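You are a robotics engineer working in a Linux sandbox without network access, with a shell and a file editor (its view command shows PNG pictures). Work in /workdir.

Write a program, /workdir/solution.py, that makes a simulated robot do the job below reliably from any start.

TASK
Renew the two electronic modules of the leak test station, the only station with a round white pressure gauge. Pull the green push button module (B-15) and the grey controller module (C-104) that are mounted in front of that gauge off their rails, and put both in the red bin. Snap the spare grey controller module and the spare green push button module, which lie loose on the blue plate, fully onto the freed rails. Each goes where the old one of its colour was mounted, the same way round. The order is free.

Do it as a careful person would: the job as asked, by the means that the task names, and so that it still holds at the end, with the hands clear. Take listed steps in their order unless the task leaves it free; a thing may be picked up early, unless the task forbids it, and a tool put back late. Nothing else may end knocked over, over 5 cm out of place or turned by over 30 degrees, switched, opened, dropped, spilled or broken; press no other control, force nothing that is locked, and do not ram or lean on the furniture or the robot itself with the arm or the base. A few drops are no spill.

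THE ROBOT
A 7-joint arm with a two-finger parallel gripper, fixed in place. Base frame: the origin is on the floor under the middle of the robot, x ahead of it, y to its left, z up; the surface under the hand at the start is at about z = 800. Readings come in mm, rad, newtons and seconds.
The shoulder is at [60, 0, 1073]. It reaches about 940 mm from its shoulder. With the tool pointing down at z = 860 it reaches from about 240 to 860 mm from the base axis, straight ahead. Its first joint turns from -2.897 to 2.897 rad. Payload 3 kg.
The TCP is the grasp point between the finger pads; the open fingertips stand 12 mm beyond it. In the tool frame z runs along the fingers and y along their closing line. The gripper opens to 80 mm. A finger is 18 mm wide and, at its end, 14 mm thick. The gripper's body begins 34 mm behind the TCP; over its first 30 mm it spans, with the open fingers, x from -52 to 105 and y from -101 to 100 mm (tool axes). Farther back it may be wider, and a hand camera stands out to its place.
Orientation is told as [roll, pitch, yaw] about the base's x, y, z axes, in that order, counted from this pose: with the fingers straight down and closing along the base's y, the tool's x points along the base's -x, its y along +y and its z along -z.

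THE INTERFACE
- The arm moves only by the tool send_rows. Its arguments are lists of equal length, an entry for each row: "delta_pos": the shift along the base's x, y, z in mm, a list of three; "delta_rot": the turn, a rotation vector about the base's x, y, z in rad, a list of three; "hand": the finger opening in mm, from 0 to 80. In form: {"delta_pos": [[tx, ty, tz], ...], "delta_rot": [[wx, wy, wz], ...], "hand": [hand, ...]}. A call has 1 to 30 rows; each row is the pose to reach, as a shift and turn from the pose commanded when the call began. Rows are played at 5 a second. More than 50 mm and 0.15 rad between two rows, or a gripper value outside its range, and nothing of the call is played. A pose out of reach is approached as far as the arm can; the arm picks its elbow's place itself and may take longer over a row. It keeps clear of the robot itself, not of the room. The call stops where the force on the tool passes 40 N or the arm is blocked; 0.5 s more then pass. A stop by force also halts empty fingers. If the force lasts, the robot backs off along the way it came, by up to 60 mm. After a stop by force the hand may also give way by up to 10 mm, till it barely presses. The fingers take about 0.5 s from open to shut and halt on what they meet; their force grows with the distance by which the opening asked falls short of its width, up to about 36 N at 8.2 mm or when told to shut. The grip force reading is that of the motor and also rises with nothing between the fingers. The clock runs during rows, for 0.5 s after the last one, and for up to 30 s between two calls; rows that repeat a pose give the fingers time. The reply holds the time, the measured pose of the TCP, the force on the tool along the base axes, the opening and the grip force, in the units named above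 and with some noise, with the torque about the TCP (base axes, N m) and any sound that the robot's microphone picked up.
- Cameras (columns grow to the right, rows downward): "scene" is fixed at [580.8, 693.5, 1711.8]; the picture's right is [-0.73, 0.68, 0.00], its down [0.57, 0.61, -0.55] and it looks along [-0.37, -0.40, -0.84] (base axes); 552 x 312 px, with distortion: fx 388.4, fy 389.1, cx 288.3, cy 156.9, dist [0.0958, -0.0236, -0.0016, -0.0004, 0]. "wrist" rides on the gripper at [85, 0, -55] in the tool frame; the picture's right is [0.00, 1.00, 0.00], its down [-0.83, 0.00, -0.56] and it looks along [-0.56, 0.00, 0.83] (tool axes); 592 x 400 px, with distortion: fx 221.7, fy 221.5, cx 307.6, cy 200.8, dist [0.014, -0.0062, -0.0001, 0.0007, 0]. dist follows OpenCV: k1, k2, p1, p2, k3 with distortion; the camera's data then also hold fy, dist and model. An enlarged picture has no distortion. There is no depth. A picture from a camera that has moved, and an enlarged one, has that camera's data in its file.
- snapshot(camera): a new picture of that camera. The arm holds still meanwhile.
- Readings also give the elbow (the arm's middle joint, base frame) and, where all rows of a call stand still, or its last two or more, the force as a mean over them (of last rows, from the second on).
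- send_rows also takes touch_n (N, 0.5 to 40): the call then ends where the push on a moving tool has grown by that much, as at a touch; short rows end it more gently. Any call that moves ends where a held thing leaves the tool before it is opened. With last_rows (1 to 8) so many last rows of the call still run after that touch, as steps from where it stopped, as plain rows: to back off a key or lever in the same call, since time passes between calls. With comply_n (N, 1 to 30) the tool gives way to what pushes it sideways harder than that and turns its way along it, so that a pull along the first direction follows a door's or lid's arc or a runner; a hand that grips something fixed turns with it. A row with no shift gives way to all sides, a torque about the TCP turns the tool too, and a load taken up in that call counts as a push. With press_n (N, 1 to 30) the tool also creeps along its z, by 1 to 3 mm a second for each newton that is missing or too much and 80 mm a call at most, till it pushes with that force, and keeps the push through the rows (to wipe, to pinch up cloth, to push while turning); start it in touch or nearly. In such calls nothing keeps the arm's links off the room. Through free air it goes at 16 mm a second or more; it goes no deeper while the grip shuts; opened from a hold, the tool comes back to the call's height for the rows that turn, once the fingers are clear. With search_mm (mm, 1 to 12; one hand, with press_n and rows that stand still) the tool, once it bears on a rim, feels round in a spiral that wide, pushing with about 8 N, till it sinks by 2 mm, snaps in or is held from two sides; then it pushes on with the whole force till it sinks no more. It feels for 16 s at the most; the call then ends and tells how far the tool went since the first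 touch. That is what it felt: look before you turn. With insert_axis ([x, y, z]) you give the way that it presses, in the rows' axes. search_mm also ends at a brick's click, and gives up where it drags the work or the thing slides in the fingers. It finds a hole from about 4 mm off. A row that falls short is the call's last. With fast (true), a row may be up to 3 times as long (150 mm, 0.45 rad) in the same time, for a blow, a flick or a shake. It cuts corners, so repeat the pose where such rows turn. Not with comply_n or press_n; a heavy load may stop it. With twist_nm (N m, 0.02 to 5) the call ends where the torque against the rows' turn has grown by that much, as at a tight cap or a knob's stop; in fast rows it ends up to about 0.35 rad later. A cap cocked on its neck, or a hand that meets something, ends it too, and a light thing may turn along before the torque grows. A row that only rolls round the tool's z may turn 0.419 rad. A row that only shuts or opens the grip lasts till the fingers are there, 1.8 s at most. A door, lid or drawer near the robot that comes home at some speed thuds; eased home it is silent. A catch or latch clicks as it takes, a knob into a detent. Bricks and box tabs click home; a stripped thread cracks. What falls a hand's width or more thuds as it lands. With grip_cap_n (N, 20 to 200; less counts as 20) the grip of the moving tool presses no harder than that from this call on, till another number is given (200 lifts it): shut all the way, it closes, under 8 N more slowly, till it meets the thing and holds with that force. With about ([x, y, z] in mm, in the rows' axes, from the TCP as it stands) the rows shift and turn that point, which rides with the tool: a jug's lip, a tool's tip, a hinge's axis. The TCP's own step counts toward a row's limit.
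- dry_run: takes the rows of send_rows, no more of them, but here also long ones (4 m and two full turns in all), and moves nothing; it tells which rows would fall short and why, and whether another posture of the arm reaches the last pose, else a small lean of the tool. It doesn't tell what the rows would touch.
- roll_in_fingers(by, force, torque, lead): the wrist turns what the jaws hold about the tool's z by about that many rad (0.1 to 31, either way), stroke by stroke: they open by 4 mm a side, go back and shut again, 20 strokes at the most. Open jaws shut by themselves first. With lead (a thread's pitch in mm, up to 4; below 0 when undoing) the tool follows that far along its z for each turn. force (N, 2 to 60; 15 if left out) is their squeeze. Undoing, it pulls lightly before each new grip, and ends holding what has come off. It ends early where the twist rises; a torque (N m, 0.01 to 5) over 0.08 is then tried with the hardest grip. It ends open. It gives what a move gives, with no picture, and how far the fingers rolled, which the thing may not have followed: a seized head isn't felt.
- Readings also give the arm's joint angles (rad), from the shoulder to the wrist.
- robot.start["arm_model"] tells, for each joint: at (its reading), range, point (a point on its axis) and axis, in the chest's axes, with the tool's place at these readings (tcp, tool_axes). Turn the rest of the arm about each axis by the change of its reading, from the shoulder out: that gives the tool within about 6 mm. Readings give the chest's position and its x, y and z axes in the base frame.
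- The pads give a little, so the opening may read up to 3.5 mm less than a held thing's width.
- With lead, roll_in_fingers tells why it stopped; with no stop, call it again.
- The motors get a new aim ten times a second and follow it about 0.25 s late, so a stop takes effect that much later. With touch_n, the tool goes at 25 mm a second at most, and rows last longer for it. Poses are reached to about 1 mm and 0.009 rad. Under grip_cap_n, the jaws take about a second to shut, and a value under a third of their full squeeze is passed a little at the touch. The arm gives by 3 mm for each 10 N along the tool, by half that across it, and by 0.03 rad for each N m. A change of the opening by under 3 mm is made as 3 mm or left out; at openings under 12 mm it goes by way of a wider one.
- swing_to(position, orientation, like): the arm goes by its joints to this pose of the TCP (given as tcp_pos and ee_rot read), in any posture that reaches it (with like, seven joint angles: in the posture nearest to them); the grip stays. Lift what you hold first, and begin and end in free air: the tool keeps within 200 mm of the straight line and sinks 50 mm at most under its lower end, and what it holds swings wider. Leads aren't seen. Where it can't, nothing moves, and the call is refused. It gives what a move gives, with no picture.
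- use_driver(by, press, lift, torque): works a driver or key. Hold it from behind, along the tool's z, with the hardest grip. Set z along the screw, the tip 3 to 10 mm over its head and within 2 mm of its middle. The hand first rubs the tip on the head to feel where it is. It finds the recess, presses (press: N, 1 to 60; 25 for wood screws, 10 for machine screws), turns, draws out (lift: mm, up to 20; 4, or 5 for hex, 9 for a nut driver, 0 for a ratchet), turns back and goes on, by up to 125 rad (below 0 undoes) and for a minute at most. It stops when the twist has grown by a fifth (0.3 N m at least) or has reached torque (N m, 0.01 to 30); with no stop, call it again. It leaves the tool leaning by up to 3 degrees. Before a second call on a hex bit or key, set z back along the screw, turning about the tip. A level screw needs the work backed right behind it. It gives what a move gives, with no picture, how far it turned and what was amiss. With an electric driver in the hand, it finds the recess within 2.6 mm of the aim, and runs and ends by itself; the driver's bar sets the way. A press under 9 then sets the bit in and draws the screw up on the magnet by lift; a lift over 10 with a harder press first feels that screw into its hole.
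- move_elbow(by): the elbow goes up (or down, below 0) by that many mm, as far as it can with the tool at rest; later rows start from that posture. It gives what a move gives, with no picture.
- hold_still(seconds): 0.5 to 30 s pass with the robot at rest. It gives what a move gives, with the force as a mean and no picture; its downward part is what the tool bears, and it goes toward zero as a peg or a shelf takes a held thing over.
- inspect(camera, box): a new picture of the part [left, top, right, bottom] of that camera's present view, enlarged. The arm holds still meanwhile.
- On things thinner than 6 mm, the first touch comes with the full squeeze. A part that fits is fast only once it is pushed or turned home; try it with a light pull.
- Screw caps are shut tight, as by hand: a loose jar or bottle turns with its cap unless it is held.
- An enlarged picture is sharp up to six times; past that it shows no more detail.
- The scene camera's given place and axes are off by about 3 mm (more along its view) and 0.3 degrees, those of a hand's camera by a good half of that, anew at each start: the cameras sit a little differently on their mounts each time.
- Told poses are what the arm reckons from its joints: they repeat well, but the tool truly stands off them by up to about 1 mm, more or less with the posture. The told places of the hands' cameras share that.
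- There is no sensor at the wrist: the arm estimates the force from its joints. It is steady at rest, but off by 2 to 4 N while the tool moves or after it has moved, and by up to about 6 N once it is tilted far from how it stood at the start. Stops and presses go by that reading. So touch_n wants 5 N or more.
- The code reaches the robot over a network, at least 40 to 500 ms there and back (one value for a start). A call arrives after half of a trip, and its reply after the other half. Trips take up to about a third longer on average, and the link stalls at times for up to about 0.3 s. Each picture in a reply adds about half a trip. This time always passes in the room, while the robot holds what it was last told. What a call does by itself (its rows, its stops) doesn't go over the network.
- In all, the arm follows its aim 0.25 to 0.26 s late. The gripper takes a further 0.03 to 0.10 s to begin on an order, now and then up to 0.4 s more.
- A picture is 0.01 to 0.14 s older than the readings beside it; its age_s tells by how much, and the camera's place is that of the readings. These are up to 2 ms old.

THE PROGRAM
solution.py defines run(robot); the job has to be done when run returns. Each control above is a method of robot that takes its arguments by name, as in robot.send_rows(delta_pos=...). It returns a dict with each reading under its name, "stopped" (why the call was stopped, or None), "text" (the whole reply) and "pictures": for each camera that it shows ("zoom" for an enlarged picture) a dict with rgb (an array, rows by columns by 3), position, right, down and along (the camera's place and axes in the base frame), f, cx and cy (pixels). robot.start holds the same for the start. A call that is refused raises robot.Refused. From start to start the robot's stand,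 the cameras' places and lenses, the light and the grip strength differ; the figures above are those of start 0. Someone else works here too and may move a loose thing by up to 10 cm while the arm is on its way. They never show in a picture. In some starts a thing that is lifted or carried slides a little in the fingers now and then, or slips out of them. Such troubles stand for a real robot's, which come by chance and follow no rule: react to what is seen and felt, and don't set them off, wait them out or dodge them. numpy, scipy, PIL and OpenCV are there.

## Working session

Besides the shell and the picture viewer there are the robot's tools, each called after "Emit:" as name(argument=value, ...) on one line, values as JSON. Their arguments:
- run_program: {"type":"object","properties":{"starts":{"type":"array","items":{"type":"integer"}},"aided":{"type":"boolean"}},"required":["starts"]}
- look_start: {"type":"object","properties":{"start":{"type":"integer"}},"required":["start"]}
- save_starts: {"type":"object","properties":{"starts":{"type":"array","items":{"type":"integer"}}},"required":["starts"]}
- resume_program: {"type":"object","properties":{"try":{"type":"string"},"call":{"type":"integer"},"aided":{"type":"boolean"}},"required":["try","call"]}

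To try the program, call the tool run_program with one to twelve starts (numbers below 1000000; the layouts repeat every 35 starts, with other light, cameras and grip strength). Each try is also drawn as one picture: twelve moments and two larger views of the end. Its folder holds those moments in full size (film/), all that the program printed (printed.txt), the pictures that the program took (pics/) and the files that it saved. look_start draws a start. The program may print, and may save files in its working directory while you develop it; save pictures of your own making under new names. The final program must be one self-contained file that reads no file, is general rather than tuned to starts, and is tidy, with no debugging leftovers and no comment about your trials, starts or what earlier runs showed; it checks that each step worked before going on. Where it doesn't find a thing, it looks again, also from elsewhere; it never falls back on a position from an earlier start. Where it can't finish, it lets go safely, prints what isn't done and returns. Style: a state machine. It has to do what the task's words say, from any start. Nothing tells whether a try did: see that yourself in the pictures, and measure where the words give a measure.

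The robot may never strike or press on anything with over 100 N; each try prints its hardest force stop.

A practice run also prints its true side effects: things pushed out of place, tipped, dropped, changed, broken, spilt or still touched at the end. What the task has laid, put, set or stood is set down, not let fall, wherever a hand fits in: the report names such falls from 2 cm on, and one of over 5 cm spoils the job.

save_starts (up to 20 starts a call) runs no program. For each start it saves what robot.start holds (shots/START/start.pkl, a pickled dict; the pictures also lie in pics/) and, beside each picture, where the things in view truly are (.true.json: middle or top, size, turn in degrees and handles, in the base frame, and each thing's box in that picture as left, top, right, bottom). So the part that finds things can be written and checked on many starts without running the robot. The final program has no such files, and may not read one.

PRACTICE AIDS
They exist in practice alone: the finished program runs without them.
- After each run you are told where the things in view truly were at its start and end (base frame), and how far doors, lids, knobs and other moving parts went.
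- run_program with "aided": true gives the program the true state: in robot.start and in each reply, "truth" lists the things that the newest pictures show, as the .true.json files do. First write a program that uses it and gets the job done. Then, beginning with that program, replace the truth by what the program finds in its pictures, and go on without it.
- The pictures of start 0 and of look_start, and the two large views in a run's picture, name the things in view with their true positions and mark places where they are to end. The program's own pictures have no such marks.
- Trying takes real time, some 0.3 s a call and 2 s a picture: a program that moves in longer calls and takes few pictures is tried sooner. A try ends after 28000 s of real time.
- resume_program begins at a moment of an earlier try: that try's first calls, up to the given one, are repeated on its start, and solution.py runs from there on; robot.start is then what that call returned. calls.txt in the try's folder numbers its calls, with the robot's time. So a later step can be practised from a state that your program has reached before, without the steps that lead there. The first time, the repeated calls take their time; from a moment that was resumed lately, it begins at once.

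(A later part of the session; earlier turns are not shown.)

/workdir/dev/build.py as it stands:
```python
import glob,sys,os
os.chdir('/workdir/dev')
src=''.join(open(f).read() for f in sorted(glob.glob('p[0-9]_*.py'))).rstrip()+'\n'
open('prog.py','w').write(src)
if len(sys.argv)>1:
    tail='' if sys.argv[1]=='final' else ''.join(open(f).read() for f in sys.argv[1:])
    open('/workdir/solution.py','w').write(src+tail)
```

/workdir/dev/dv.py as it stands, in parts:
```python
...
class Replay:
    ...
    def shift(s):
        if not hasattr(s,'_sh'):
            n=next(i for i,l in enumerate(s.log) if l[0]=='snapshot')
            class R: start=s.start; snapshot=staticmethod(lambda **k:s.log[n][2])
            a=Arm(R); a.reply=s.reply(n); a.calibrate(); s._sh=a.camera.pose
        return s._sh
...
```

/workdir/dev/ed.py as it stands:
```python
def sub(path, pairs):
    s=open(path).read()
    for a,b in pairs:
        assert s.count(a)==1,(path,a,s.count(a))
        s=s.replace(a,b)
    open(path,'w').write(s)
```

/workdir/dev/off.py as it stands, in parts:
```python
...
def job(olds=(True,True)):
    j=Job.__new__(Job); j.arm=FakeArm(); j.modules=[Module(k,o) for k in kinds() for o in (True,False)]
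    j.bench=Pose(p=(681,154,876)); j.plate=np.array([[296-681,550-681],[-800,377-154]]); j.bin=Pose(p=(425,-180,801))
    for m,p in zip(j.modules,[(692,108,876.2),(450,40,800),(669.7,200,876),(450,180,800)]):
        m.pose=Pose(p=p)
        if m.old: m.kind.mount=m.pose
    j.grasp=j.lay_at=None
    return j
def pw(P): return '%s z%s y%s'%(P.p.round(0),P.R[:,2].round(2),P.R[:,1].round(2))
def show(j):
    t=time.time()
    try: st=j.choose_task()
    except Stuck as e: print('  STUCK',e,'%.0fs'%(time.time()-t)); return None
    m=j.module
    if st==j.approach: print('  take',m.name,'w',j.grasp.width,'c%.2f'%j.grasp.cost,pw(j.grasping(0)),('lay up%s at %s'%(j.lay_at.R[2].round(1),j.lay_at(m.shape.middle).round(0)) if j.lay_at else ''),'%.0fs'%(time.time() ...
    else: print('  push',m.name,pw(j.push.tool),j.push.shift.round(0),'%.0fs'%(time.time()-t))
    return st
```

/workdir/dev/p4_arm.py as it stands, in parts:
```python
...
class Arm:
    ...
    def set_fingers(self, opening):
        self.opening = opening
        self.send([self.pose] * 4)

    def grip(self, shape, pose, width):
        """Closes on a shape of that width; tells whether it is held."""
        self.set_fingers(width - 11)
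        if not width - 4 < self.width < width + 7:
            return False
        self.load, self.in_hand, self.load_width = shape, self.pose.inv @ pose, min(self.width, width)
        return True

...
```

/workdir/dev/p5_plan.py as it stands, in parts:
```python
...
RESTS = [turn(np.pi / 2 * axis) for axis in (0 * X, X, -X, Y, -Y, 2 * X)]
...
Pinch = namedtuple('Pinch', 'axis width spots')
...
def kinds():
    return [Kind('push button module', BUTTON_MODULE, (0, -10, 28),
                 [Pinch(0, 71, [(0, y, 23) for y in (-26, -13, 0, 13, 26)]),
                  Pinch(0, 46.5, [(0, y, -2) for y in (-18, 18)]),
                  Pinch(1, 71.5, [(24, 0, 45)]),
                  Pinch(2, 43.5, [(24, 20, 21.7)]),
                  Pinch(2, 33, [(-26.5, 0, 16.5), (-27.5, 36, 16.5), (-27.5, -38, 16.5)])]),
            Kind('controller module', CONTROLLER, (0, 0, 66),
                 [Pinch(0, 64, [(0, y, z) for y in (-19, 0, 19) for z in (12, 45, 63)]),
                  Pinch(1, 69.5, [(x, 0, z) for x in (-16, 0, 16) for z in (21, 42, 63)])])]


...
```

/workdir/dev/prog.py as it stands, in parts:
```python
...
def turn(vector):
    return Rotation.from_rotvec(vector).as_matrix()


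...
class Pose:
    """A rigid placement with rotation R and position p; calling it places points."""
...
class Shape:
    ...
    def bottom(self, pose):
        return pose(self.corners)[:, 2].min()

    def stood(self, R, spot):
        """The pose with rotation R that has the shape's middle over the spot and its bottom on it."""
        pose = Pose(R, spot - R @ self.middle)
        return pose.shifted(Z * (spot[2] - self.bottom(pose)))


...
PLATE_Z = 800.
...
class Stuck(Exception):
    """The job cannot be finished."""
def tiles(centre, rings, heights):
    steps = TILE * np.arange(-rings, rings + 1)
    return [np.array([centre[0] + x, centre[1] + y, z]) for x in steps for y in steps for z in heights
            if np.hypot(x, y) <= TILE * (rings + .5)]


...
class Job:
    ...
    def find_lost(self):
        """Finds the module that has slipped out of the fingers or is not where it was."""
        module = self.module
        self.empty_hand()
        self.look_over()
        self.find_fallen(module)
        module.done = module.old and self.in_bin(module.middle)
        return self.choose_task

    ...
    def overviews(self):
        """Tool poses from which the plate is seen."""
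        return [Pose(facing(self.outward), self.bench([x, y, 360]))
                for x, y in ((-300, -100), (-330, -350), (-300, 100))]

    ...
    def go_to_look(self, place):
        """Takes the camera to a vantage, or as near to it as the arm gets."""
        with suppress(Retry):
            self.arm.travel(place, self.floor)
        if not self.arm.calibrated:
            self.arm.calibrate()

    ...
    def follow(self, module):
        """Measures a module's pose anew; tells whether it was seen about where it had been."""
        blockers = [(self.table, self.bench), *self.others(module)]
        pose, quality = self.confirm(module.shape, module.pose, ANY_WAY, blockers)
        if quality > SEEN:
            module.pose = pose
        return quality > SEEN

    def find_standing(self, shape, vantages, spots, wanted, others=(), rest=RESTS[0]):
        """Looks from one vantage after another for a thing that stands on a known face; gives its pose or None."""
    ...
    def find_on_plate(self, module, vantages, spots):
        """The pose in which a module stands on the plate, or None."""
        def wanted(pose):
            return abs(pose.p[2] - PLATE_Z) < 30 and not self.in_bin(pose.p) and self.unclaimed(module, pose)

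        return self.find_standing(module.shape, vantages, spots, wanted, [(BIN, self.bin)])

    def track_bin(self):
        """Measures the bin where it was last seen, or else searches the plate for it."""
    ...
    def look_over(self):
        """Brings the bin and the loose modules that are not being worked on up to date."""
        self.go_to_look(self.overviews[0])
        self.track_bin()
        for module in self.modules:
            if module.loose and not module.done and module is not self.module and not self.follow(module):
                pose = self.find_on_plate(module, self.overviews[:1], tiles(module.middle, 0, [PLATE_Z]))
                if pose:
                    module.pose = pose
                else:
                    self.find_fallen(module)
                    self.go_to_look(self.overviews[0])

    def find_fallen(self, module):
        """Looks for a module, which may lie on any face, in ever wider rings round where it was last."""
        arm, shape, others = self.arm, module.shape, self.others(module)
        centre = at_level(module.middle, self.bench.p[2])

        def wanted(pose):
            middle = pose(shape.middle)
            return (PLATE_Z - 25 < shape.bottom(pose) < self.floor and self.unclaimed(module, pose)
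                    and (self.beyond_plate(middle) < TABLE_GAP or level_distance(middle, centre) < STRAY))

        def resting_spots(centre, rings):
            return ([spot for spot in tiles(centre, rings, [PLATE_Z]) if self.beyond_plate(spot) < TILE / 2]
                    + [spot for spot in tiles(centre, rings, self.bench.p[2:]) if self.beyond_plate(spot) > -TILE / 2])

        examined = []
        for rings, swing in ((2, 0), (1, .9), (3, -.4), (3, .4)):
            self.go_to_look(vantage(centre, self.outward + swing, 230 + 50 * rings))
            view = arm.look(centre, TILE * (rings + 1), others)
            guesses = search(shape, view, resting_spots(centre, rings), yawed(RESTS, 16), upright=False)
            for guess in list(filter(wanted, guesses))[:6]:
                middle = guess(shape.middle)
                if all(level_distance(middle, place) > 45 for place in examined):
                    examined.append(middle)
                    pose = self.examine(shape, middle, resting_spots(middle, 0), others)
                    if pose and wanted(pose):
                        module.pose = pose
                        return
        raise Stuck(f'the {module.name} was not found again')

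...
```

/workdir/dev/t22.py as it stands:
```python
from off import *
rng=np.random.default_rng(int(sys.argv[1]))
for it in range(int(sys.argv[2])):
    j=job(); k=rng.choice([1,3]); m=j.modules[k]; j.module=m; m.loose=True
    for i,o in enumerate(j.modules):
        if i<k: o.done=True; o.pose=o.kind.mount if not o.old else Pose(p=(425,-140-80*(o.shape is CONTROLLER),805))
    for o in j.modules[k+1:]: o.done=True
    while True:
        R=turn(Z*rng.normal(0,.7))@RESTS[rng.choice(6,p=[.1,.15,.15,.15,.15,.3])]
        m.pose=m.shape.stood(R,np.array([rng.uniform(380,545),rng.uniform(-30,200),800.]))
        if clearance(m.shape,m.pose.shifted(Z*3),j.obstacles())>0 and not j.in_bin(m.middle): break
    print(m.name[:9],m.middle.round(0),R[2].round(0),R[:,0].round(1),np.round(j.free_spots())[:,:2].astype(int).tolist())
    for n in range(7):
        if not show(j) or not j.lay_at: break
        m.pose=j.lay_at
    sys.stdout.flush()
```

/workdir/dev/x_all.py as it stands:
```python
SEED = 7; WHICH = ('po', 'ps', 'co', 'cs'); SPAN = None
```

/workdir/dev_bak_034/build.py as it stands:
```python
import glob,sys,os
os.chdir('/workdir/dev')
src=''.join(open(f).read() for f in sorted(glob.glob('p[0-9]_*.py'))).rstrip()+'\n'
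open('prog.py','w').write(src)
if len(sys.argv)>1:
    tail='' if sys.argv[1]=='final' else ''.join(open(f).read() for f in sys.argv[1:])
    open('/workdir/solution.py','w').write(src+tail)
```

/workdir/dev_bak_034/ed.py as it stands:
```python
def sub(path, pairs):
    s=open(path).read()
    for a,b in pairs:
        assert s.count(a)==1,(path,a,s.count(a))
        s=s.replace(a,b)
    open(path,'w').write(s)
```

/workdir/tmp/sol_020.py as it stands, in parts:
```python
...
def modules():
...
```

```bash
cd /workdir/dev && python3 - <<'EOF'
from ed import sub
sub('p5_plan.py', [('''                 [Pinch(0, 71, [(0, y, 23) for y in (-26, -13, 0, 13, 26)]),
                  Pinch(0, 46.5, [(0, y, -2) for y in (-18, 18)]),
                  Pinch(1, 71.5, [(24, 0, 45)]),
                  Pinch(2, 43.5, [(24, 20, 21.7)]),
''', '''                 [Pinch(0, 71, [(0, y, 23) for y in (-38, -26, -13, 0, 13, 26, 38)]),
                  Pinch(0, 46.5, [(0, -18, -2), (0, 18, -2), (0, -32, -4), (0, 32, -4)]),
                  Pinch(1, 71.5, [(24, 0, 45), (24, 0, 48)]),
                  Pinch(2, 43.5, [(24, 20, 21.7), (24, -30, 21.7)]),
''')])
sub('off.py', [("    else: print('  push',m.name,pw(j.push.tool),j.push.shift.round(0),'%.0fs'%(time.time()-t))\n", "")])
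EOF
(timeout 500 python3 t22.py 11 8 > /tmp/o1 & sleep 5; timeout 500 python3 t22.py 12 8 > /tmp/o2; wait); cat /tmp/o1 /tmp/o2 | cut -c1-170
```

```text
spare pus [385.   4. 836.] [1. 0. 0.] [0. 0. 1.] [[440, 34], [440, 314], [440, -446], [440, -366], [400, 114]]
  take spare push button module w 71.5 c0.41 [373. -13. 863.] z[ 0.  0. -1.] y[-0.81  0.58  0.  ] lay up[1. 0. 0.] at [ 440. -446.  836.] 4s
  take spare push button module w 71.5 c1.37 [ 440. -469.  862.] z[ 0.    0.82 -0.57] y[-1.  0.  0.] lay up[0. 0. 1.] at [ 440. -446.  825.] 2s
  take spare push button module w 71 c-1.00 [ 430. -446.  828.] z[ 0.  0. -1.] y[0. 1. 0.]  0s
spare pus [510. 124. 843.] [0. 1. 0.] [ 1.  -0.1  0. ] [[440, 34], [440, 314], [440, -446], [440, -366], [400, 114]]
  take spare push button module w 71 c1.19 [510. 124. 883.] z[-0.02  0.72 -0.69] y[-1.    0.03  0.06] lay up[0. 0. 1.] at [ 440. -446.  825.] 2s
  take spare push button module w 71 c-1.00 [ 440. -436.  828.] z[ 0.  0. -1.] y[ 1. -0.  0.]  0s
spare pus [542.  17. 836.] [-1.  0.  0.] [ 0. -0. -1.] [[440, 34], [440, 314], [440, -446], [440, -366], [400, 114]]
  take spare push button module w 33 c1.52 [534.  18. 866.] z[ 0.09 -0.01 -1.  ] y[ 0.99 -0.11  0.09] lay up[-1.  0.  0.] at [ 440. -446.  836.] 62s
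  take spare push button module w 33 c2.74 [ 432. -486.  865.] z[-0.    0.82 -0.57] y[-1. -0.  0.] lay up[ 0. -1.  0.] at [440. 314. 843.] 5s
  take spare push button module w 71 c0.67 [440. 314. 883.] z[-0.6  0.  -0.8] y[-0. -1.  0.] lay up[0. 0. 1.] at [ 440. -446.  825.] 2s
  take spare push button module w 71 c-1.00 [ 440. -456.  828.] z[ 0.  0. -1.] y[-1.  0.  0.]  0s
spare con [438. 106. 835.] [-1.  0.  0.] [ 0.  0. -1.] [[440, 154], [440, 74], [440, 234], [440, 314], [440, -446]]
  take spare controller module w 69.5 c0.03 [437. 106. 851.] z[ 0.  0. -1.] y[-0.27  0.96  0.  ] lay up[-1.  0.  0.] at [440. 154. 835.] 5s
  take spare controller module w 69.5 c1.35 [440. 176. 850.] z[-0.   -0.82 -0.57] y[-1.  0.  0.] lay up[0. 0. 1.] at [440. 154. 843.] 2s
  take spare controller module w 64 c-1.00 [440. 157. 866.] z[ 0.  0. -1.] y[-0. -1.  0.]  0s
spare con [401.  77. 843.] [ 0.  0. -1.] [ 0.7 -0.7  0. ] [[440, 154], [440, 74], [440, 234], [440, 314], [440, -446]]
  take spare controller module w 69.5 c1.06 [405.  74. 868.] z[-0.47  0.38 -0.8 ] y[-0.7  -0.71  0.07] lay up[1. 0. 0.] at [440. 154. 835.] 9s
  take spare controller module w 69.5 c1.03 [440. 132. 856.] z[ 0.   0.6 -0.8] y[-1.  0.  0.] lay up[0. 0. 1.] at [440. 154. 843.] 3s
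  take spare controller module w 64 c-1.00 [440. 157. 866.] z[ 0.  0. -1.] y[-0. -1.  0.]  0s
spare pus [528.  69. 825.] [0. 0. 1.] [ 1.  -0.2  0. ] [[440, 34], [440, 314], [440, -446], [440, -366], [400, 114]]
  take spare push button module w 71.5 c0.64 [551.  65. 848.] z[ 0.16 -0.03 -0.99] y[0.16 0.99 0.  ] lay up[0. 0. 1.] at [440.  34. 825.] 1s
  take spare push button module w 71 c-1.00 [440.  24. 828.] z[ 0.  0. -1.] y[-1.  0.  0.]  0s
spare pus [529.  20. 843.] [0. 1. 0.] [0.9 0.4 0. ] [[440, 34], [440, 314], [440, -446], [440, -366], [400, 114]]
  take spare push button module w 71 c0.39 [528.  21. 884.] z[ 0.08  0.03 -1.  ] y[0.92 0.37 0.09] lay up[0. 1. 0.] at [ 440. -446.  843.] 8s
  take spare push button module w 71 c0.99 [ 440. -447.  858.] z[ 0.    0.82 -0.57] y[1. 0. 0.] lay up[0. 0. 1.] at [ 440. -446.  825.] 6s
  take spare push button module w 71 c-1.00 [ 440. -436.  828.] z[ 0.  0. -1.] y[ 1. -0.  0.]  0s
spare pus [437.  78. 843.] [0. 1. 0.] [1.  0.2 0. ] [[440, 34], [440, 314], [440, -446], [440, -366], [400, 114]]
  take spare push button module w 71 c1.19 [437.  77. 883.] z[-0.08  0.72 -0.69] y[-0.98 -0.18 -0.06] lay up[0. 0. 1.] at [ 440. -446.  825.] 4s
  take spare push button module w 71 c-1.00 [ 440. -436.  828.] z[ 0.  0. -1.] y[ 1. -0.  0.]  0s
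spare con [410.  50. 835.] [0. 1. 0.] [0.7 0.7 0. ] [[440, 154], [440, 74], [440, 234], [440, 314], [440, -446]]
  take spare controller module w 64 c0.07 [413.  51. 857.] z[ 0.  0. -1.] y[0.74 0.67 0.  ] lay up[0. 1. 0.] at [440. 154. 835.] 4s
  take spare controller module w 64 c1.04 [443. 132. 856.] z[ 0.   0.6 -0.8] y[-1.  0.  0.] lay up[0. 0. 1.] at [440. 154. 843.] 1s
  take spare controller module w 64 c-1.00 [443. 154. 866.] z[ 0.  0. -1.] y[-1.  0.  0.]  0s
spare pus [469.  -5. 825.] [0. 0. 1.] [0.8 0.6 0. ] [[440, 34], [440, 314], [440, -446], [440, -366], [400, 114]]
  take spare push button module w 71 c-0.28 [476. -13. 828.] z[-0.14 -0.12 -0.98] y[-0.75 -0.63  0.18] lay up[0. 0. 1.] at [440.  34. 825.] 1s
  take spare push button module w 71 c-1.00 [440.  24. 828.] z[ 0.  0. -1.] y[-1.  0.  0.]  0s
spare con [457. 183. 835.] [-1.  0.  0.] [ 0. -0. -1.] [[440, 154], [440, 74], [440, 234], [440, 314], [440, -446]]
  take spare controller module w 69.5 c1.04 [475. 171. 850.] z[-0.48  0.35 -0.8 ] y[0.59 0.81 0.  ] lay up[0. 0. 1.] at [440. 234. 843.] 3s
  take spare controller module w 64 c-1.00 [440. 237. 866.] z[ 0.  0. -1.] y[-0. -1.  0.]  0s
spare pus [447.  20. 825.] [ 0.  0. -1.] [ 1.  -0.2  0. ] [[440, 34], [440, 314], [440, -446], [440, -366], [400, 114]]
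  take spare push button module w 71 c0.16 [447.  21. 829.] z[-0.03 -0.16 -0.99] y[-0.98  0.2   0.  ] lay up[ 0.  0. -1.] at [440. 314. 825.] 11s
  take spare push button module w 71 c1.72 [440. 354. 828.] z[ 0.   -0.82 -0.57] y[-1.  0.  0.] lay up[ 0. -1.  0.] at [440.  34. 843.] 2s
  take spare push button module w 71 c0.99 [440.  35. 883.] z[ 0.   -0.82 -0.57] y[-1.  0.  0.] lay up[0. 0. 1.] at [ 440. -446.  825.] 1s
  take spare push button module w 71 c-1.00 [ 440. -456.  828.] z[ 0.  0. -1.] y[-1.  0.  0.]  0s
spare con [413.   1. 843.] [ 0.  0. -1.] [ 0.9 -0.4  0. ] [[440, 154], [440, 74], [440, 234], [440, 314], [440, -446]]
  take spare controller module w 64 c0.22 [416.   0. 877.] z[-0.07 -0.14 -0.99] y[-0.91  0.42  0.  ] lay up[ 0.  0. -1.] at [440. 154. 843.] 34s
  take spare controller module w 69.5 c0.70 [440. 155. 868.] z[ 0.   0.6 -0.8] y[-1.  0.  0.] lay up[-1.  0.  0.] at [440. 154. 835.] 7s
  take spare controller module w 69.5 c0.66 [440. 153. 850.] z[ 0.   0.6 -0.8] y[-1.  0.  0.] lay up[0. 0. 1.] at [440. 154. 843.] 2s
  take spare controller module w 64 c-1.00 [440. 151. 866.] z[ 0.  0. -1.] y[0. 1. 0.]  0s
spare con [536.   1. 843.] [0. 0. 1.] [ 1.  -0.2  0. ] [[440, 154], [440, 74], [440, 234], [440, 314], [440, -446]]
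  take spare controller module w 69.5 c0.22 [539.   0. 866.] z[-0.16  0.03 -0.99] y[0.17 0.99 0.  ] lay up[0. 0. 1.] at [440. 154. 843.] 1s
  take spare controller module w 64 c-1.00 [443. 154. 866.] z[ 0.  0. -1.] y[-1.  0.  0.]  0s
spare pus [530.  35. 836.] [1. 0. 0.] [ 0. -0.  1.] [[440, 34], [440, 314], [440, -446], [440, -366], [400, 114]]
  take spare push button module w 71.5 c0.77 [510.  40. 863.] z[-0.02 -0.09 -1.  ] y[-0.24 -0.97  0.09] lay up[1. 0. 0.] at [440. 314. 836.] 4s
  take spare push button module w 71.5 c1.37 [440. 337. 862.] z[-0.   -0.82 -0.57] y[-1.  0.  0.] lay up[0. 0. 1.] at [ 440. -446.  825.] 1s
  take spare push button module w 71 c-1.00 [ 430. -446.  828.] z[ 0.  0. -1.] y[0. 1. 0.]  0s
spare con [454. 128. 835.] [-1.  0.  0.] [ 0.  0. -1.] [[440, 154], [440, 74], [440, 234], [440, 314], [440, -446]]
  take spare controller module w 69.5 c1.75 [475. 130. 850.] z[-0.61  0.1  -0.79] y[-0.02  0.99  0.14] lay up[0. 0. 1.] at [440. 234. 843.] 3s
  take spare controller module w 64 c-1.00 [440. 237. 866.] z[ 0.  0. -1.] y[-0. -1.  0.]  0s
```

```bash
cd /workdir/dev && python3 - <<'EOF'
from ed import sub
sub('p6_job.py', [('''        """Brings the bin and the loose modules that are not being worked on up to date."""
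        self.go_to_look(self.overviews[0])
        self.track_bin()
        for module in self.modules:
            if module.loose and not module.done and module is not self.module and not self.follow(module):
                pose = self.find_on_plate(module, self.overviews[:1], tiles(module.middle, 0, [PLATE_Z]))
                if pose:
                    module.pose = pose
                else:
                    self.find_fallen(module)
                    self.go_to_look(self.overviews[0])
''', '''        """Brings the bin and the loose modules that are not being worked on up to date, as far as they show."""
        self.go_to_look(self.overviews[0])
        self.track_bin()
        for module in self.modules:
            if module.loose and not module.done and module is not self.module and not self.follow(module):
                module.pose = (self.find_on_plate(module, self.overviews[:1], tiles(module.middle, 0, [PLATE_Z]))
                               or self.find_fallen(module) or module.pose)
                self.go_to_look(self.overviews[0])
'''),
('''        """Looks for a module, which may lie on any face, in ever wider rings round where it was last."""
''', '''        """Looks for a module on any of its faces, in ever wider rings round its last place; gives its pose or None."""
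'''),
('''                        module.pose = pose
                        return
        raise Stuck(f'the {module.name} was not found again')
''', '''                        return pose
        return None
'''),
('''        self.find_fallen(module)
        module.done = module.old''', '''        pose = self.find_fallen(module)
        if not pose:
            raise Stuck(f'the {module.name} was not found again')
        module.pose = pose
        module.done = module.old''')])
EOF
echo "SEED = 3; WHICH = ('po', 'ps'); SPAN = (150, 300)" > x_all.py; python3 build.py x_log.py x_drop.py x_all.py; python3 build.py;  awk 'length>120' prog.py ../prog.py 2>/dev/null | head
```

```text
(no output)
```

Emit:
run_program(starts=[30,31,32,33,34], aided=true)

```text
start 30: the program ran to its end; ended at 490 s after 230 calls; force stops 0; side effects: none; picture: runs/036_start30/film.png
truly, at the start (base frame, mm): push button module middle [377.0, 601.0, 901.0], turned -45.0 degrees; reject bin middle [392.0, 209.0, 862.0], turned -135.0 degrees; controller module middle [294.0, 649.0, 917.0], turned -45.0 degrees; spare run switch middle [163.0, 467.0, 887.0], turned to 0.0 degrees (shut 0.0, open 70.0); controller module middle [153.0, 479.0, 841.0], turned -45.0 degrees; leak test run switch middle [304.0, 638.0, 963.0], turned to 70.0 degrees (shut 0.0, open 70.0); leak test data plug middle [233.0, 655.0, 917.0], turned -45.0 degrees; spare start button middle [232.0, 392.0, 843.0], slid to -0.0 (shut 0.0, open 3.0); spare stop button middle [248.0, 376.0, 843.0], slid to -0.0 (shut 0.0, open 3.0); leak test data cable middle [215.0, 617.0, 847.0]; leak test start button middle [355.0, 611.0, 920.0], slid to -0.0 (shut 0.0, open 3.0); leak test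 stop button middle [371.0, 595.0, 920.0], slid to -0.0 (shut 0.0, open 3.0); push button module middle [254.0, 382.0, 825.0], turned -45.0 degrees
truly, at the end (base frame, mm): push button module middle [342.0, 228.0, 829.0], turned -133.0 degrees; reject bin middle [392.0, 209.0, 862.0], turned -135.0 degrees; leak test controller rail middle [298.0, 653.0, 878.0], turned -45.0 degrees; controller module middle [421.0, 198.0, 845.0], turned 45.0 degrees; spare run switch middle [303.0, 638.0, 963.0], turned to 0.0 degrees (shut 0.0, open 70.0); leak test stop button middle [336.0, 233.0, 848.0], slid to -0.0 (shut 0.0, open 3.0); leak test start button middle [351.0, 250.0, 848.0], slid to -0.0 (shut 0.0, open 3.0); leak test run switch middle [433.0, 208.0, 891.0], turned to 70.0 degrees (shut 0.0, open 70.0); spare stop button middle [370.0, 596.0, 919.0], slid to -0.0 (shut 0.0, open 3.0); gauging data plug middle [478.0, 467.0, 917.0], turned -45.0 degrees; spare start button middle [354.0, 612.0, 919.0], slid to -0.0 (shut 0.0, open 3.0); gauging data cable middle [418.0, 425.0, 855.0]; leak test data plug middle [233.0, 655.0, 917.0], turned -45.0 degrees
truly, parts that move: spare run switch turns from 0 (shut) to 70 (open) degrees: 0 at the start, 0 to 0 on the way, 0 at the end; leak test run switch turns from 0 (shut) to 70 (open) degrees: 70 at the start, 70 to 70 on the way, 70 at the end; spare start button slides from 0 (shut) to 3 (open) mm: -0 at the start, -0 to -0 on the way, -0 at the end; spare stop button slides from 0 (shut) to 3 (open) mm: -0 at the start, -0 to -0 on the way, -0 at the end; leak test start button slides from 0 (shut) to 3 (open) mm: -0 at the start, -0 to -0 on the way, -0 at the end; leak test stop button slides from 0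 (shut) to 3 (open) mm: -0 at the start, -0 to -0 on the way, -0 at the end; pressure knob turns from 0 (shut) to 270 (open) degrees: 225 at the start, 225 to 225 on the way, 225 at the end; gauging run switch turns from 0 (shut) to 70 (open) degrees: 70 at the start, 70 to 70 on the way, 70 at the end
The old push button module slipped out of the fingers.
The spare push button module slipped out of the fingers.
Both modules are renewed.

start 31: the program ran to its end; ended at 772 s after 269 calls; force stops 0; side effects: none; picture: runs/036_start31/film.png
truly, at the start (base frame, mm): push button module middle [377.0, 601.0, 901.0], turned -45.0 degrees; reject bin middle [392.0, 209.0, 862.0], turned -135.0 degrees; controller module middle [294.0, 649.0, 917.0], turned -45.0 degrees; spare run switch middle [163.0, 467.0, 887.0], turned to 0.0 degrees (shut 0.0, open 70.0); leak test run switch middle [304.0, 638.0, 963.0], turned to 70.0 degrees (shut 0.0, open 70.0); leak test data plug middle [233.0, 655.0, 917.0], turned -45.0 degrees; controller module middle [153.0, 479.0, 841.0], turned -45.0 degrees; leak test data cable middle [215.0, 617.0, 847.0]; leak test start button middle [355.0, 611.0, 920.0], slid to -0.0 (shut 0.0, open 3.0); leak test stop button middle [371.0, 595.0, 920.0], slid to -0.0 (shut 0.0, open 3.0); spare start button middle [232.0, 392.0, 843.0], slid to -0.0 (shut 0.0, open 3.0)
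truly, at the end (base frame, mm): leak test button rail middle [379.0, 603.0, 878.0], turned -45.0 degrees; push button module middle [152.0, 567.0, 827.0], turned -45.0 degrees; reject bin middle [392.0, 209.0, 862.0], turned -135.0 degrees; controller module middle [349.0, 247.0, 845.0], turned -135.0 degrees; leak test run switch middle [338.0, 237.0, 891.0], turned to 70.0 degrees (shut 0.0, open 70.0); spare run switch middle [304.0, 638.0, 963.0], turned to 0.0 degrees (shut 0.0, open 70.0); spare stop button middle [371.0, 595.0, 919.0], slid to -0.0 (shut 0.0, open 3.0); gauging data plug middle [478.0, 467.0, 917.0], turned -45.0 degrees; spare start button middle [355.0, 611.0, 919.0], slid to -0.0 (shut 0.0, open 3.0); leak test data plug middle [233.0, 655.0, 917.0], turned -45.0 degrees; gauging data cable middle [418.0, 425.0, 855.0]
truly, parts that move: spare run switch turns from 0 (shut) to 70 (open) degrees: 0 at the start, 0 to 0 on the way, 0 at the end; leak test run switch turns from 0 (shut) to 70 (open) degrees: 70 at the start, 70 to 70 on the way, 70 at the end; leak test start button slides from 0 (shut) to 3 (open) mm: -0 at the start, -0 to -0 on the way, -0 at the end; leak test stop button slides from 0 (shut) to 3 (open) mm: -0 at the start, -0 to 0.1 on the way, 0.1 at the end; spare start button slides from 0 (shut) to 3 (open) mm: -0 at the start, -0 to -0 on the way, -0 at the end; pressure knob turns from 0 (shut) to 270 (open) degrees: 225 at the start, 225 to 225 on the way, 225 at the end; gauging run switch turns from 0 (shut) to 70 (open) degrees: 70 at the start, 70 to 70 on the way, 70 at the end; test ram slides from 0 (shut) to 36 (open) mm: -0 at the start, -0 to -0 on the way, -0 at the end
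The old push button module slipped out of the fingers.
The spare push button module slipped out of the fingers.
Giving up: the old push button module lies where the hand cannot take it.
Not done: the old push button module is not in the bin.

start 32: the program ran to its end; ended at 602 s after 230 calls; force stops 0; side effects: none; picture: runs/036_start32/film.png
truly, at the start (base frame, mm): push button module middle [377.0, 601.0, 901.0], turned -45.0 degrees; reject bin middle [392.0, 209.0, 862.0], turned -135.0 degrees; leak test controller rail middle [299.0, 653.0, 878.0], turned -45.0 degrees; controller module middle [295.0, 649.0, 917.0], turned -45.0 degrees; gauging run switch middle [549.0, 449.0, 963.0], turned to 70.0 degrees (shut 0.0, open 70.0); gauging data plug middle [478.0, 467.0, 917.0], turned -45.0 degrees; gauging data cable middle [418.0, 425.0, 855.0]; spare stop button middle [248.0, 375.0, 843.0], slid to -0.0 (shut 0.0, open 3.0); controller module middle [539.0, 461.0, 917.0], turned -45.0 degrees; spare start button middle [232.0, 392.0, 843.0], slid to -0.0 (shut 0.0, open 3.0); gauging start button middle [585.0, 414.0, 920.0], slid to -0.0 (shut 0.0, open 3.0); push button module middle [254.0, 381.0, 825.0], turned -45.0 degrees; spare run switch middle [163.0, 467.0, 887.0], turned to 0.0 degrees (shut 0.0, open 70.0); leak test stop button middle [371.0, 595.0, 920.0], slid to -0.0 (shut 0.0, open 3.0); gauging stop button middle [601.0, 397.0, 920.0], slid to -0.0 (shut 0.0, open 3.0); leak test run switch middle [304.0, 637.0, 963.0], turned to 70.0 degrees (shut 0.0, open 70.0)
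truly, at the end (base frame, mm): push button module middle [412.0, 191.0, 840.0], turned 46.0 degrees; reject bin middle [393.0, 208.0, 862.0], turned -135.0 degrees; controller module middle [349.0, 246.0, 845.0], turned -134.0 degrees; leak test run switch middle [338.0, 236.0, 891.0], turned to 70.0 degrees (shut 0.0, open 70.0); spare run switch middle [304.0, 638.0, 963.0], turned to 0.0 degrees (shut 0.0, open 70.0); spare stop button middle [371.0, 595.0, 919.0], slid to -0.0 (shut 0.0, open 3.0); gauging data plug middle [478.0, 467.0, 916.0], turned -46.0 degrees; spare start button middle [355.0, 611.0, 919.0], slid to -0.0 (shut 0.0, open 3.0); gauging data cable middle [414.0, 428.0, 854.0]; leak test data plug middle [233.0, 655.0, 917.0], turned -45.0 degrees
truly, parts that move: gauging run switch turns from 0 (shut) to 70 (open) degrees: 70 at the start, 70 to 70 on the way, 70 at the end; spare stop button slides from 0 (shut) to 3 (open) mm: -0 at the start, -0 to -0 on the way, -0 at the end; spare start button slides from 0 (shut) to 3 (open) mm: -0 at the start, -0 to -0 on the way, -0 at the end; gauging start button slides from 0 (shut) to 3 (open) mm: -0 at the start, -0 to -0 on the way, -0 at the end; spare run switch turns from 0 (shut) to 70 (open) degrees: 0 at the start, 0 to 0 on the way, 0 at the end; leak test stop button slides from 0 (shut) to 3 (open) mm: -0 at the start, -0 to -0 on the way, -0 at the end; gauging stop button slides from 0 (shut) to 3 (open) mm: -0 at the start, -0 to -0 on the way, -0 at the end; leak test run switch turns from 0 (shut) to 70 (open) degrees: 70 at the start, 70 to 70 on the way, 70 at the end
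The old push button module slipped out of the fingers.
The spare push button module slipped out of the fingers.
Both modules are renewed.

start 33: the program ran to its end; ended at 531 s after 225 calls; force stops 0; side effects: none; picture: runs/036_start33/film.png
truly, at the start (base frame, mm): push button module middle [377.0, 601.0, 901.0], turned -45.0 degrees; reject bin middle [392.0, 209.0, 862.0], turned -135.0 degrees; controller module middle [294.0, 649.0, 917.0], turned -45.0 degrees; spare run switch middle [163.0, 467.0, 887.0], turned to 0.0 degrees (shut 0.0, open 70.0); controller module middle [153.0, 479.0, 841.0], turned -45.0 degrees; leak test data plug middle [233.0, 655.0, 917.0], turned -45.0 degrees; leak test run switch middle [304.0, 638.0, 963.0], turned to 70.0 degrees (shut 0.0, open 70.0); leak test data cable middle [215.0, 617.0, 847.0]; spare start button middle [232.0, 392.0, 843.0], slid to -0.0 (shut 0.0, open 3.0); spare stop button middle [248.0, 376.0, 843.0], slid to -0.0 (shut 0.0, open 3.0); push button module middle [254.0, 382.0, 825.0], turned -45.0 degrees
truly, at the end (base frame, mm): push button module middle [351.0, 250.0, 840.0], turned -45.0 degrees; reject bin middle [392.0, 209.0, 862.0], turned -135.0 degrees; leak test controller rail middle [298.0, 653.0, 878.0], turned -45.0 degrees; controller module middle [424.0, 175.0, 845.0], turned -136.0 degrees; spare run switch middle [304.0, 638.0, 963.0], turned to 0.0 degrees (shut 0.0, open 70.0); leak test start button middle [322.0, 253.0, 832.0], slid to -0.0 (shut 0.0, open 3.0); spare stop button middle [371.0, 595.0, 919.0], slid to -0.0 (shut 0.0, open 3.0); leak test stop button middle [338.0, 237.0, 832.0], slid to -0.0 (shut 0.0, open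 3.0); gauging data plug middle [478.0, 467.0, 917.0], turned -45.0 degrees; spare start button middle [355.0, 611.0, 919.0], slid to -0.0 (shut 0.0, open 3.0); leak test run switch middle [412.0, 165.0, 891.0], turned to 70.0 degrees (shut 0.0, open 70.0); leak test data plug middle [233.0, 655.0, 917.0], turned -45.0 degrees; gauging data cable middle [418.0, 425.0, 855.0]
truly, parts that move: spare run switch turns from 0 (shut) to 70 (open) degrees: 0 at the start, 0 to 0 on the way, 0 at the end; leak test run switch turns from 0 (shut) to 70 (open) degrees: 70 at the start, 70 to 70 on the way, 70 at the end; spare start button slides from 0 (shut) to 3 (open) mm: -0 at the start, -0 to -0 on the way, -0 at the end; spare stop button slides from 0 (shut) to 3 (open) mm: -0 at the start, -0 to -0 on the way, -0 at the end; leak test start button slides from 0 (shut) to 3 (open) mm: -0 at the start, -0 to -0 on the way, -0 at the end; leak test stop button slides from 0 (shut) to 3 (open) mm: -0 at the start, -0 to -0 on the way, -0 at the end; pressure knob turns from 0 (shut) to 270 (open) degrees: 225 at the start, 225 to 225 on the way, 225 at the end; gauging run switch turns from 0 (shut) to 70 (open) degrees: 70 at the start, 70 to 70 on the way, 70 at the end
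The old push button module slipped out of the fingers.
The spare push button module slipped out of the fingers.
Both modules are renewed.

start 34: the program ran to its end; ended at 583 s after 202 calls; force stops 0; side effects: buttons spare tipped; picture: runs/036_start34/film.png
truly, at the start (base frame, mm): leak test button rail middle [380.0, 603.0, 878.0], turned -45.0 degrees; push button module middle [377.0, 601.0, 901.0], turned -45.0 degrees; reject bin middle [392.0, 209.0, 862.0], turned -135.0 degrees; leak test controller rail middle [299.0, 653.0, 878.0], turned -45.0 degrees; controller module middle [295.0, 649.0, 917.0], turned -45.0 degrees; gauging run switch middle [549.0, 449.0, 963.0], turned to 70.0 degrees (shut 0.0, open 70.0); gauging data plug middle [478.0, 467.0, 917.0], turned -45.0 degrees; gauging start button middle [585.0, 414.0, 920.0], slid to -0.0 (shut 0.0, open 3.0); gauging stop button middle [601.0, 397.0, 920.0], slid to -0.0 (shut 0.0, open 3.0); controller module middle [539.0, 461.0, 917.0], turned -45.0 degrees; gauging data cable middle [418.0, 425.0, 855.0]; push button module middle [607.0, 403.0, 901.0], turned -45.0 degrees; light sensor stand middle [700.0, 349.0, 1021.0], turned -45.0 degrees; spare stop button middle [248.0, 375.0, 843.0], slid to -0.0 (shut 0.0, open 3.0); spare start button middle [232.0, 392.0, 843.0], slid to -0.0 (shut 0.0, open 3.0); push button module middle [254.0, 381.0, 825.0], turned -45.0 degrees
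truly, at the end (base frame, mm): leak test button rail middle [380.0, 603.0, 878.0], turned -45.0 degrees; push button module middle [360.0, 245.0, 829.0], turned 136.0 degrees; reject bin middle [392.0, 209.0, 862.0], turned -135.0 degrees; leak test controller rail middle [299.0, 653.0, 878.0], turned -45.0 degrees; controller module middle [421.0, 179.0, 845.0], turned -136.0 degrees; spare run switch middle [305.0, 637.0, 963.0], turned to 0.0 degrees (shut 0.0, open 70.0); leak test stop button middle [366.0, 251.0, 848.0], slid to -0.0 (shut 0.0, open 3.0); leak test run switch middle [409.0, 169.0, 891.0], turned to 70.0 degrees (shut 0.0, open 70.0); gauging data plug middle [478.0, 467.0, 917.0], turned -45.0 degrees; leak test start button middle [382.0, 235.0, 848.0], slid to -0.0 (shut 0.0, open 3.0); push button module middle [242.0, 515.0, 824.0], turned 131.0 degrees; leak test data plug middle [233.0, 655.0, 917.0], turned -45.0 degrees; gauging data cable middle [418.0, 425.0, 855.0]
truly, parts that move: gauging run switch turns from 0 (shut) to 70 (open) degrees: 70 at the start, 70 to 70 on the way, 70 at the end; gauging start button slides from 0 (shut) to 3 (open) mm: -0 at the start, -0 to -0 on the way, -0 at the end; gauging stop button slides from 0 (shut) to 3 (open) mm: -0 at the start, -0 to -0 on the way, -0 at the end; spare stop button slides from 0 (shut) to 3 (open) mm: -0 at the start, -0 to -0 on the way, -0 at the end; spare start button slides from 0 (shut) to 3 (open) mm: -0 at the start, -0 to -0 on the way, -0 at the end; leak test run switch turns from 0 (shut) to 70 (open) degrees: 70 at the start, 70 to 70 on the way, 70 at the end; leak test start button slides from 0 (shut) to 3 (open) mm: -0 at the start, -0 to -0 on the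 way, -0 at the end; leak test stop button slides from 0 (shut) to 3 (open) mm: -0 at the start, -0 to -0 on the way, -0 at the end
The old push button module slipped out of the fingers.
The old push button module slipped out of the fingers.
The spare push button module slipped out of the fingers.
Giving up: the spare push button module lies where the hand cannot take it.
Not done: the spare push button module is not on its rail.
```

```bash
cd /workdir/dev && for s in 30 31 32 33 34; do echo "=== $s"; grep 'DROP\|examine\|plan_grasp\|!! [SR]\|left the\|back_off' ../runs/036_start$s/trace.txt | grep -v 'c[os] mounting' | cut -c1-170; done
```

```text
=== 30
  #18 plan_grasp po mounting 0s
  DROP po [603.9  72.6 984.4]
  #46 examine [608.2  62.6 900.5] -> [609.8  64.6 899.1] up[ 0  0 10] x[10  1  0] 23s
  #47 plan_grasp po mounting 0s
  #79 plan_grasp ps mounting 0s
  DROP ps [530.1  54.6 982.4]
  #104 examine [506.7  38.3 833.7] -> [511.3  40.5 825.5] up[ 0  0 10] x[10 -1  0] 22s
  #107 plan_grasp ps w72 c0.48 tool [535.4  38.1 848.6] up[  0   0 -10] x[-10   1   0] lay [ 438.5 -436.3  825. ] up[ 0  0 10] x[10  0  0] 2s
  #131 plan_grasp ps mounting 0s
=== 31
  #20 plan_grasp po mounting 0s
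  DROP po [588.9  56.6 984.9]
  #50 examine [487.9  59.9 850.5] -> [497.6  62.9 833.7] up[ 8  0 -6] x[-6 -2  8] 49s
  #50 plan_grasp po False 4s
  #50 plan_grasp ps False 12s
  #78 plan_grasp po False 4s
  #78 plan_grasp ps False 12s
  #109 plan_grasp po False 4s
  #109 plan_grasp ps False 12s
  #109 plan_grasp po False 4s
  #112 plan_grasp ps w72 c0.48 tool [459.3  47.2 849.5] up[  0   0 -10] x[-9 -3  0] lay [438.2 243.8 824.6] up[ 0  0 10] x[10  0  0] 1s
  #135 plan_grasp po w44 c1.95 tool [478.8  79.6 857.1] up[ 4 -5 -8] x[ 0 -9  4] 3s
  #151 examine [508.9 248.8 828.1] -> [502.1 243.2 828.2] up[ 7  0 -7] x[-7  0  7] 58s
  #151 plan_grasp po False 2s
  #151 plan_grasp ps False 11s
  #151 plan_grasp po False 2s
  #154 plan_grasp ps w72 c0.48 tool [460.6 243.9 850. ] up[  0   0 -10] x[-10   0   0] lay [438.2  83.8 824.6] up[ 0  0 10] x[10  0  0] 1s
  #177 plan_grasp po w72 c1.17 tool [467.2 243.4 830.4] up[ 5  0 -9] x[9 0 5] 2s
  #181 plan_grasp po False 9s
  #182 plan_grasp ps mounting 0s
  DROP ps [511.3  80.  982.7]
  #208 examine [518.5  61.3 833.3] -> [527.   63.4 823.4] up[ 0  0 10] x[10 -1  0] 22s
  #208 plan_grasp po False 8s
  #211 plan_grasp ps w72 c0.48 tool [550.9  61.  846.7] up[  0   0 -10] x[-10   1   0] lay [438.2  83.8 824.6] up[ 0  0 10] x[10  0  0] 1s
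  #233 plan_grasp po False 8s
  #234 plan_grasp ps mounting 0s
  #265 plan_grasp po False 9s
  #265 plan_grasp po False 10s
  !! Stuck('the old push button module lies where the hand cannot take it')
=== 32
  #18 plan_grasp po mounting 0s
  DROP po [514.7 -16.9 991.4]
  #46 examine [542.3 -20.8 828.9] -> [540.6 -20.7 834. ] up[-10   0   0] x[  0   0 -10] 24s
  #46 plan_grasp po False 5s
  #49 plan_grasp ps mounting lay [ 437.  -424.1  825.1] up[ 0  0 10] x[10  0  0] 1s
  #72 plan_grasp po False 4s
  #73 plan_grasp ps mounting 0s
  DROP ps [ 454.6 -399.5  982.5]
  #101 examine [ 454.7 -435.1  825.1] -> [ 455.4 -435.2  823. ] up[ 0  0 10] x[10 -2  0] 20s
  #101 plan_grasp po False 4s
  #102 plan_grasp ps mounting 0s
  #133 plan_grasp po False 5s
  #160 plan_grasp po False 5s
  #191 plan_grasp po False 5s
  #192 plan_grasp po w33 c1.31 tool [531.8 -20.9 864. ] up[  2   0 -10] x[ 2 10  2] 1s
=== 33
  #17 plan_grasp po mounting 0s
  DROP po [573.6  39.9 986.1]
  #47 examine [487.2  69.3 844.9] -> [490.4  69.5 836.4] up[10  0  0] x[ 0  0 10] 21s
  #48 plan_grasp po w72 c0.41 tool [471.5  61.7 863.4] up[  0   0 -10] x[-9 -4  0] 0s
  #79 plan_grasp ps w71 c0.00 tool [423.2  37.3 826.7] up[  0   0 -10] x[ 5 -9  0] lay [438.1  39.5 824.3] up[ 0  0 10] x[10  0  0] 1s
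  #103 plan_grasp ps mounting 0s
  DROP ps [474.3  39.6 980.9]
  #128 examine [474.4  23.2 824.3] -> [472.6  23.1 823.9] up[ 0  0 10] x[10 -3  0] 20s
  #129 plan_grasp ps mounting 0s
=== 34
  #17 plan_grasp po mounting 0s
  DROP po [572.7  40.1 987.2]
  #47 examine [495.9  78.5 852.8] -> [500.4  78.8 836.9] up[10  0  0] x[ 0  0 10] 21s
  #48 plan_grasp po w72 c0.41 tool [480.5  74.1 864. ] up[  0   0 -10] x[-10  -2   0] 0s
    #61 179.7 [250.4 426.9 997. ] F [ 2.1  1.  -1.3] w 60.0 {} stopped in row 6: the held thing left the tool; th [] 
  #75 examine [505.8  57.5 824. ] -> [505.4  58.4 824.6] up[ 0  0 10] x[9 4 0] 23s
  #76 plan_grasp po w72 c0.64 tool [527.8  67.7 851.3] up[ -2   0 -10] x[ 9  4 -2] 1s
  #106 plan_grasp ps mounting 0s
  DROP ps [577.8  67.  981.4]
  #135 examine [532.9 140.9 833.5] -> [535.5 142.9 824. ] up[  0   0 -10] x[10 -1  0] 23s
  #135 plan_grasp ps False 9s
  #167 plan_grasp ps False 9s
  #198 plan_grasp ps False 9s
  #198 plan_grasp ps False 9s
  !! Stuck('the spare push button module lies where the hand cannot take it')
```

```bash
cd /workdir/dev && python3 - <<'EOF'
from ed import sub
sub('p5_plan.py', [('''                  Pinch(1, 71.5, [(24, 0, 45), (24, 0, 48)]),
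''', '''                  Pinch(0, 4.8, [(-20.8, 0, -3), (20.8, -18, -3), (20.8, 18, -3)]),
                  Pinch(1, 71.5, [(24, 0, 45), (24, 0, 48)]),
''')])
sub('p4_arm.py', [('self.set_fingers(width - 11)', 'self.set_fingers(max(width - 11, 0))')])
EOF
cat > t37.py <<'EOF'
from off import *
j = job(); m = j.modules[1]; j.module = m
for o in (j.modules[0],): o.done = True; o.pose = Pose(p=(425, -140, 805))
m.pose = m.shape.stood(turn(Z * -.1) @ RESTS[5], np.array([535.5, 142.9, 800.]))
print(m.pose.R.round(1))
for o in j.modules[2:]: o.done = True
j.modules[3].pose = j.modules[3].kind.mount
for n in range(7):
    if not show(j) or not j.lay_at: break
    m.pose = j.lay_at
EOF
python3 t37.py; cat x_t2.py; grep -n 'choose_task\|find_lost' ../runs/036_start34/trace.txt | tail -8; grep -n 'choose_task\|find_lost' ../runs/036_start31/trace.txt | tail -12
```

```text
[[ 1.  -0.1 -0. ]
 [-0.1 -1.  -0. ]
 [ 0.   0.  -1. ]]
  take spare push button module w 4.8 c1.42 [515. 145. 855.] z[ 0.  0. -1.] y[-1.   0.1  0. ] lay up[ 0.  0. -1.] at [440. 154. 825.] 9s
  take spare push button module w 71 c1.48 [440. 182. 828.] z[ 0.   -0.82 -0.57] y[-1.  0.  0.] lay up[ 0. -1.  0.] at [440. 154. 843.] 2s
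  take spare push button module w 71 c0.99 [440. 155. 883.] z[ 0.   -0.82 -0.57] y[-1.  0.  0.] lay up[0. 0. 1.] at [440. 234. 825.] 2s
  take spare push button module w 71 c-1.00 [440. 224. 828.] z[ 0.  0. -1.] y[-1.  0.  0.]  0s
RESUME=('028_start9',194,'choose_task')
28:#47 137.5 choose_task po
39:#61 179.7 find_lost po
45:#75 226.7 choose_task po
60:#105 312.9 choose_task po
72:#120 340.8 find_lost ps
79:#135 390.4 choose_task ps
100:#167 491.3 choose_task co
119:#198 555.6 choose_task cs
31:#50 145.2 choose_task po
50:#78 226.1 choose_task co
70:#109 303.4 choose_task cs
84:#134 367.9 choose_task ps
88:#138 378.3 find_lost po
92:#151 429.6 choose_task po
106:#176 502.0 choose_task ps
110:#181 514.1 choose_task po
123:#196 552.1 find_lost ps
127:#208 601.4 choose_task ps
139:#233 673.8 choose_task ps
158:#265 742.7 choose_task ps
```

```bash
cd /workdir/dev && echo "RESUME=('036_start34',135,'choose_task')" > x_t2.py && python3 build.py x_log.py x_t2.py && sed -n 104,122p ../runs/036_start31/trace.txt | cut -c1-170
```

```text
  #169 see_load True [23.8 -0.2 51.7][  0.1   0.  -90.1] 0s
    #174 497.1 [230.5 420.2 852.3] F [ 2.9  1.6 -0.6] w 71.4 {'touch_n': 7} stopped in row 6: touch by [] 
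#176 502.0 choose_task ps
  #177 plan_grasp po w72 c1.17 tool [467.2 243.4 830.4] up[ 5  0 -9] x[9 0 5] 2s
#177 502.0 approach po
  #181 confirm [509.1 243.3 827.3] up[ 5  0 -8] x[-8  0  5] q0.65 0s
#181 514.1 choose_task po
  #181 plan_grasp po False 9s
  #182 plan_grasp ps mounting 0s
#182 514.1 approach ps
  #185 confirm [438.5  82.6 824.8] up[ 0  0 10] x[10  0  0] q0.86 0s
  #187 confirm [438.7  82.9 824.8] up[ 0  0 10] x[10  0  0] q0.83 0s
#187 534.3 grip ps
#193 545.6 lift ps
  #194 see_load True [  0.2 -10.3  28.4][ 0.3 -0.1 -0.3] 0s
#195 548.9 seat_spare ps
    #196 552.1 [268.1 452.3 982.7] F [ 1.2  0.3 -1.1] w 60.0 {}  ['heard: thud'] [-182.3  -19.4   77.4]
  DROP ps [511.3  80.  982.7]
  !! Dropped()
```

Emit:
resume_program(try="036_start34", call=135, aided=true)

```text
start 34: the program ran to its end; ended at 752 s after 188 calls; force stops 0; side effects: none; picture: runs/037_start34/film.png
truly, at the start (base frame, mm): leak test button rail middle [380.0, 603.0, 878.0], turned -45.0 degrees; push button module middle [377.0, 601.0, 901.0], turned -45.0 degrees; reject bin middle [392.0, 209.0, 862.0], turned -135.0 degrees; leak test controller rail middle [299.0, 653.0, 878.0], turned -45.0 degrees; controller module middle [295.0, 649.0, 917.0], turned -45.0 degrees; gauging run switch middle [549.0, 449.0, 963.0], turned to 70.0 degrees (shut 0.0, open 70.0); gauging data plug middle [478.0, 467.0, 917.0], turned -45.0 degrees; gauging start button middle [585.0, 414.0, 920.0], slid to -0.0 (shut 0.0, open 3.0); gauging stop button middle [601.0, 397.0, 920.0], slid to -0.0 (shut 0.0, open 3.0); controller module middle [539.0, 461.0, 917.0], turned -45.0 degrees; gauging data cable middle [418.0, 425.0, 855.0]; push button module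 middle [607.0, 403.0, 901.0], turned -45.0 degrees; light sensor stand middle [700.0, 349.0, 1021.0], turned -45.0 degrees; spare stop button middle [248.0, 375.0, 843.0], slid to -0.0 (shut 0.0, open 3.0); spare start button middle [232.0, 392.0, 843.0], slid to -0.0 (shut 0.0, open 3.0); push button module middle [254.0, 381.0, 825.0], turned -45.0 degrees
truly, at the end (base frame, mm): leak test button rail middle [380.0, 603.0, 878.0], turned -45.0 degrees; push button module middle [360.0, 245.0, 829.0], turned 136.0 degrees; reject bin middle [392.0, 209.0, 862.0], turned -135.0 degrees; controller module middle [422.0, 178.0, 845.0], turned -135.0 degrees; spare run switch middle [304.0, 638.0, 963.0], turned to 0.0 degrees (shut 0.0, open 70.0); leak test stop button middle [366.0, 251.0, 848.0], slid to -0.0 (shut 0.0, open 3.0); spare stop button middle [370.0, 595.0, 919.0], slid to -0.0 (shut 0.0, open 3.0); leak test run switch middle [411.0, 168.0, 891.0], turned to 70.0 degrees (shut 0.0, open 70.0); gauging data plug middle [478.0, 467.0, 917.0], turned -45.0 degrees; spare start button middle [354.0, 612.0, 919.0], slid to -0.0 (shut 0.0, open 3.0); leak test start button middle [382.0, 235.0, 848.0], slid to -0.0 (shut 0.0, open 3.0); leak test data plug middle [233.0, 655.0, 917.0], turned -45.0 degrees; gauging data cable middle [418.0, 425.0, 855.0]
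truly, parts that move: gauging run switch turns from 0 (shut) to 70 (open) degrees: 70 at the start, 70 to 70 on the way, 70 at the end; gauging start button slides from 0 (shut) to 3 (open) mm: -0 at the start, -0 to -0 on the way, -0 at the end; gauging stop button slides from 0 (shut) to 3 (open) mm: -0 at the start, -0 to -0 on the way, -0 at the end; spare stop button slides from 0 (shut) to 3 (open) mm: -0 at the start, -0 to -0 on the way, -0 at the end; spare start button slides from 0 (shut) to 3 (open) mm: -0 at the start, -0 to 0.2 on the way, -0 at the end; leak test run switch turns from 0 (shut) to 70 (open) degrees: 70 at the start, 70 to 70 on the way, 70 at the end; leak test start button slides from 0 (shut) to 3 (open) mm: -0 at the start, -0 to -0 on the way, -0 at the end; leak test stop button slides from 0 (shut) to 3 (open) mm: -0 at the start, -0 to -0 on the way, -0 at the end
Both modules are renewed.
```

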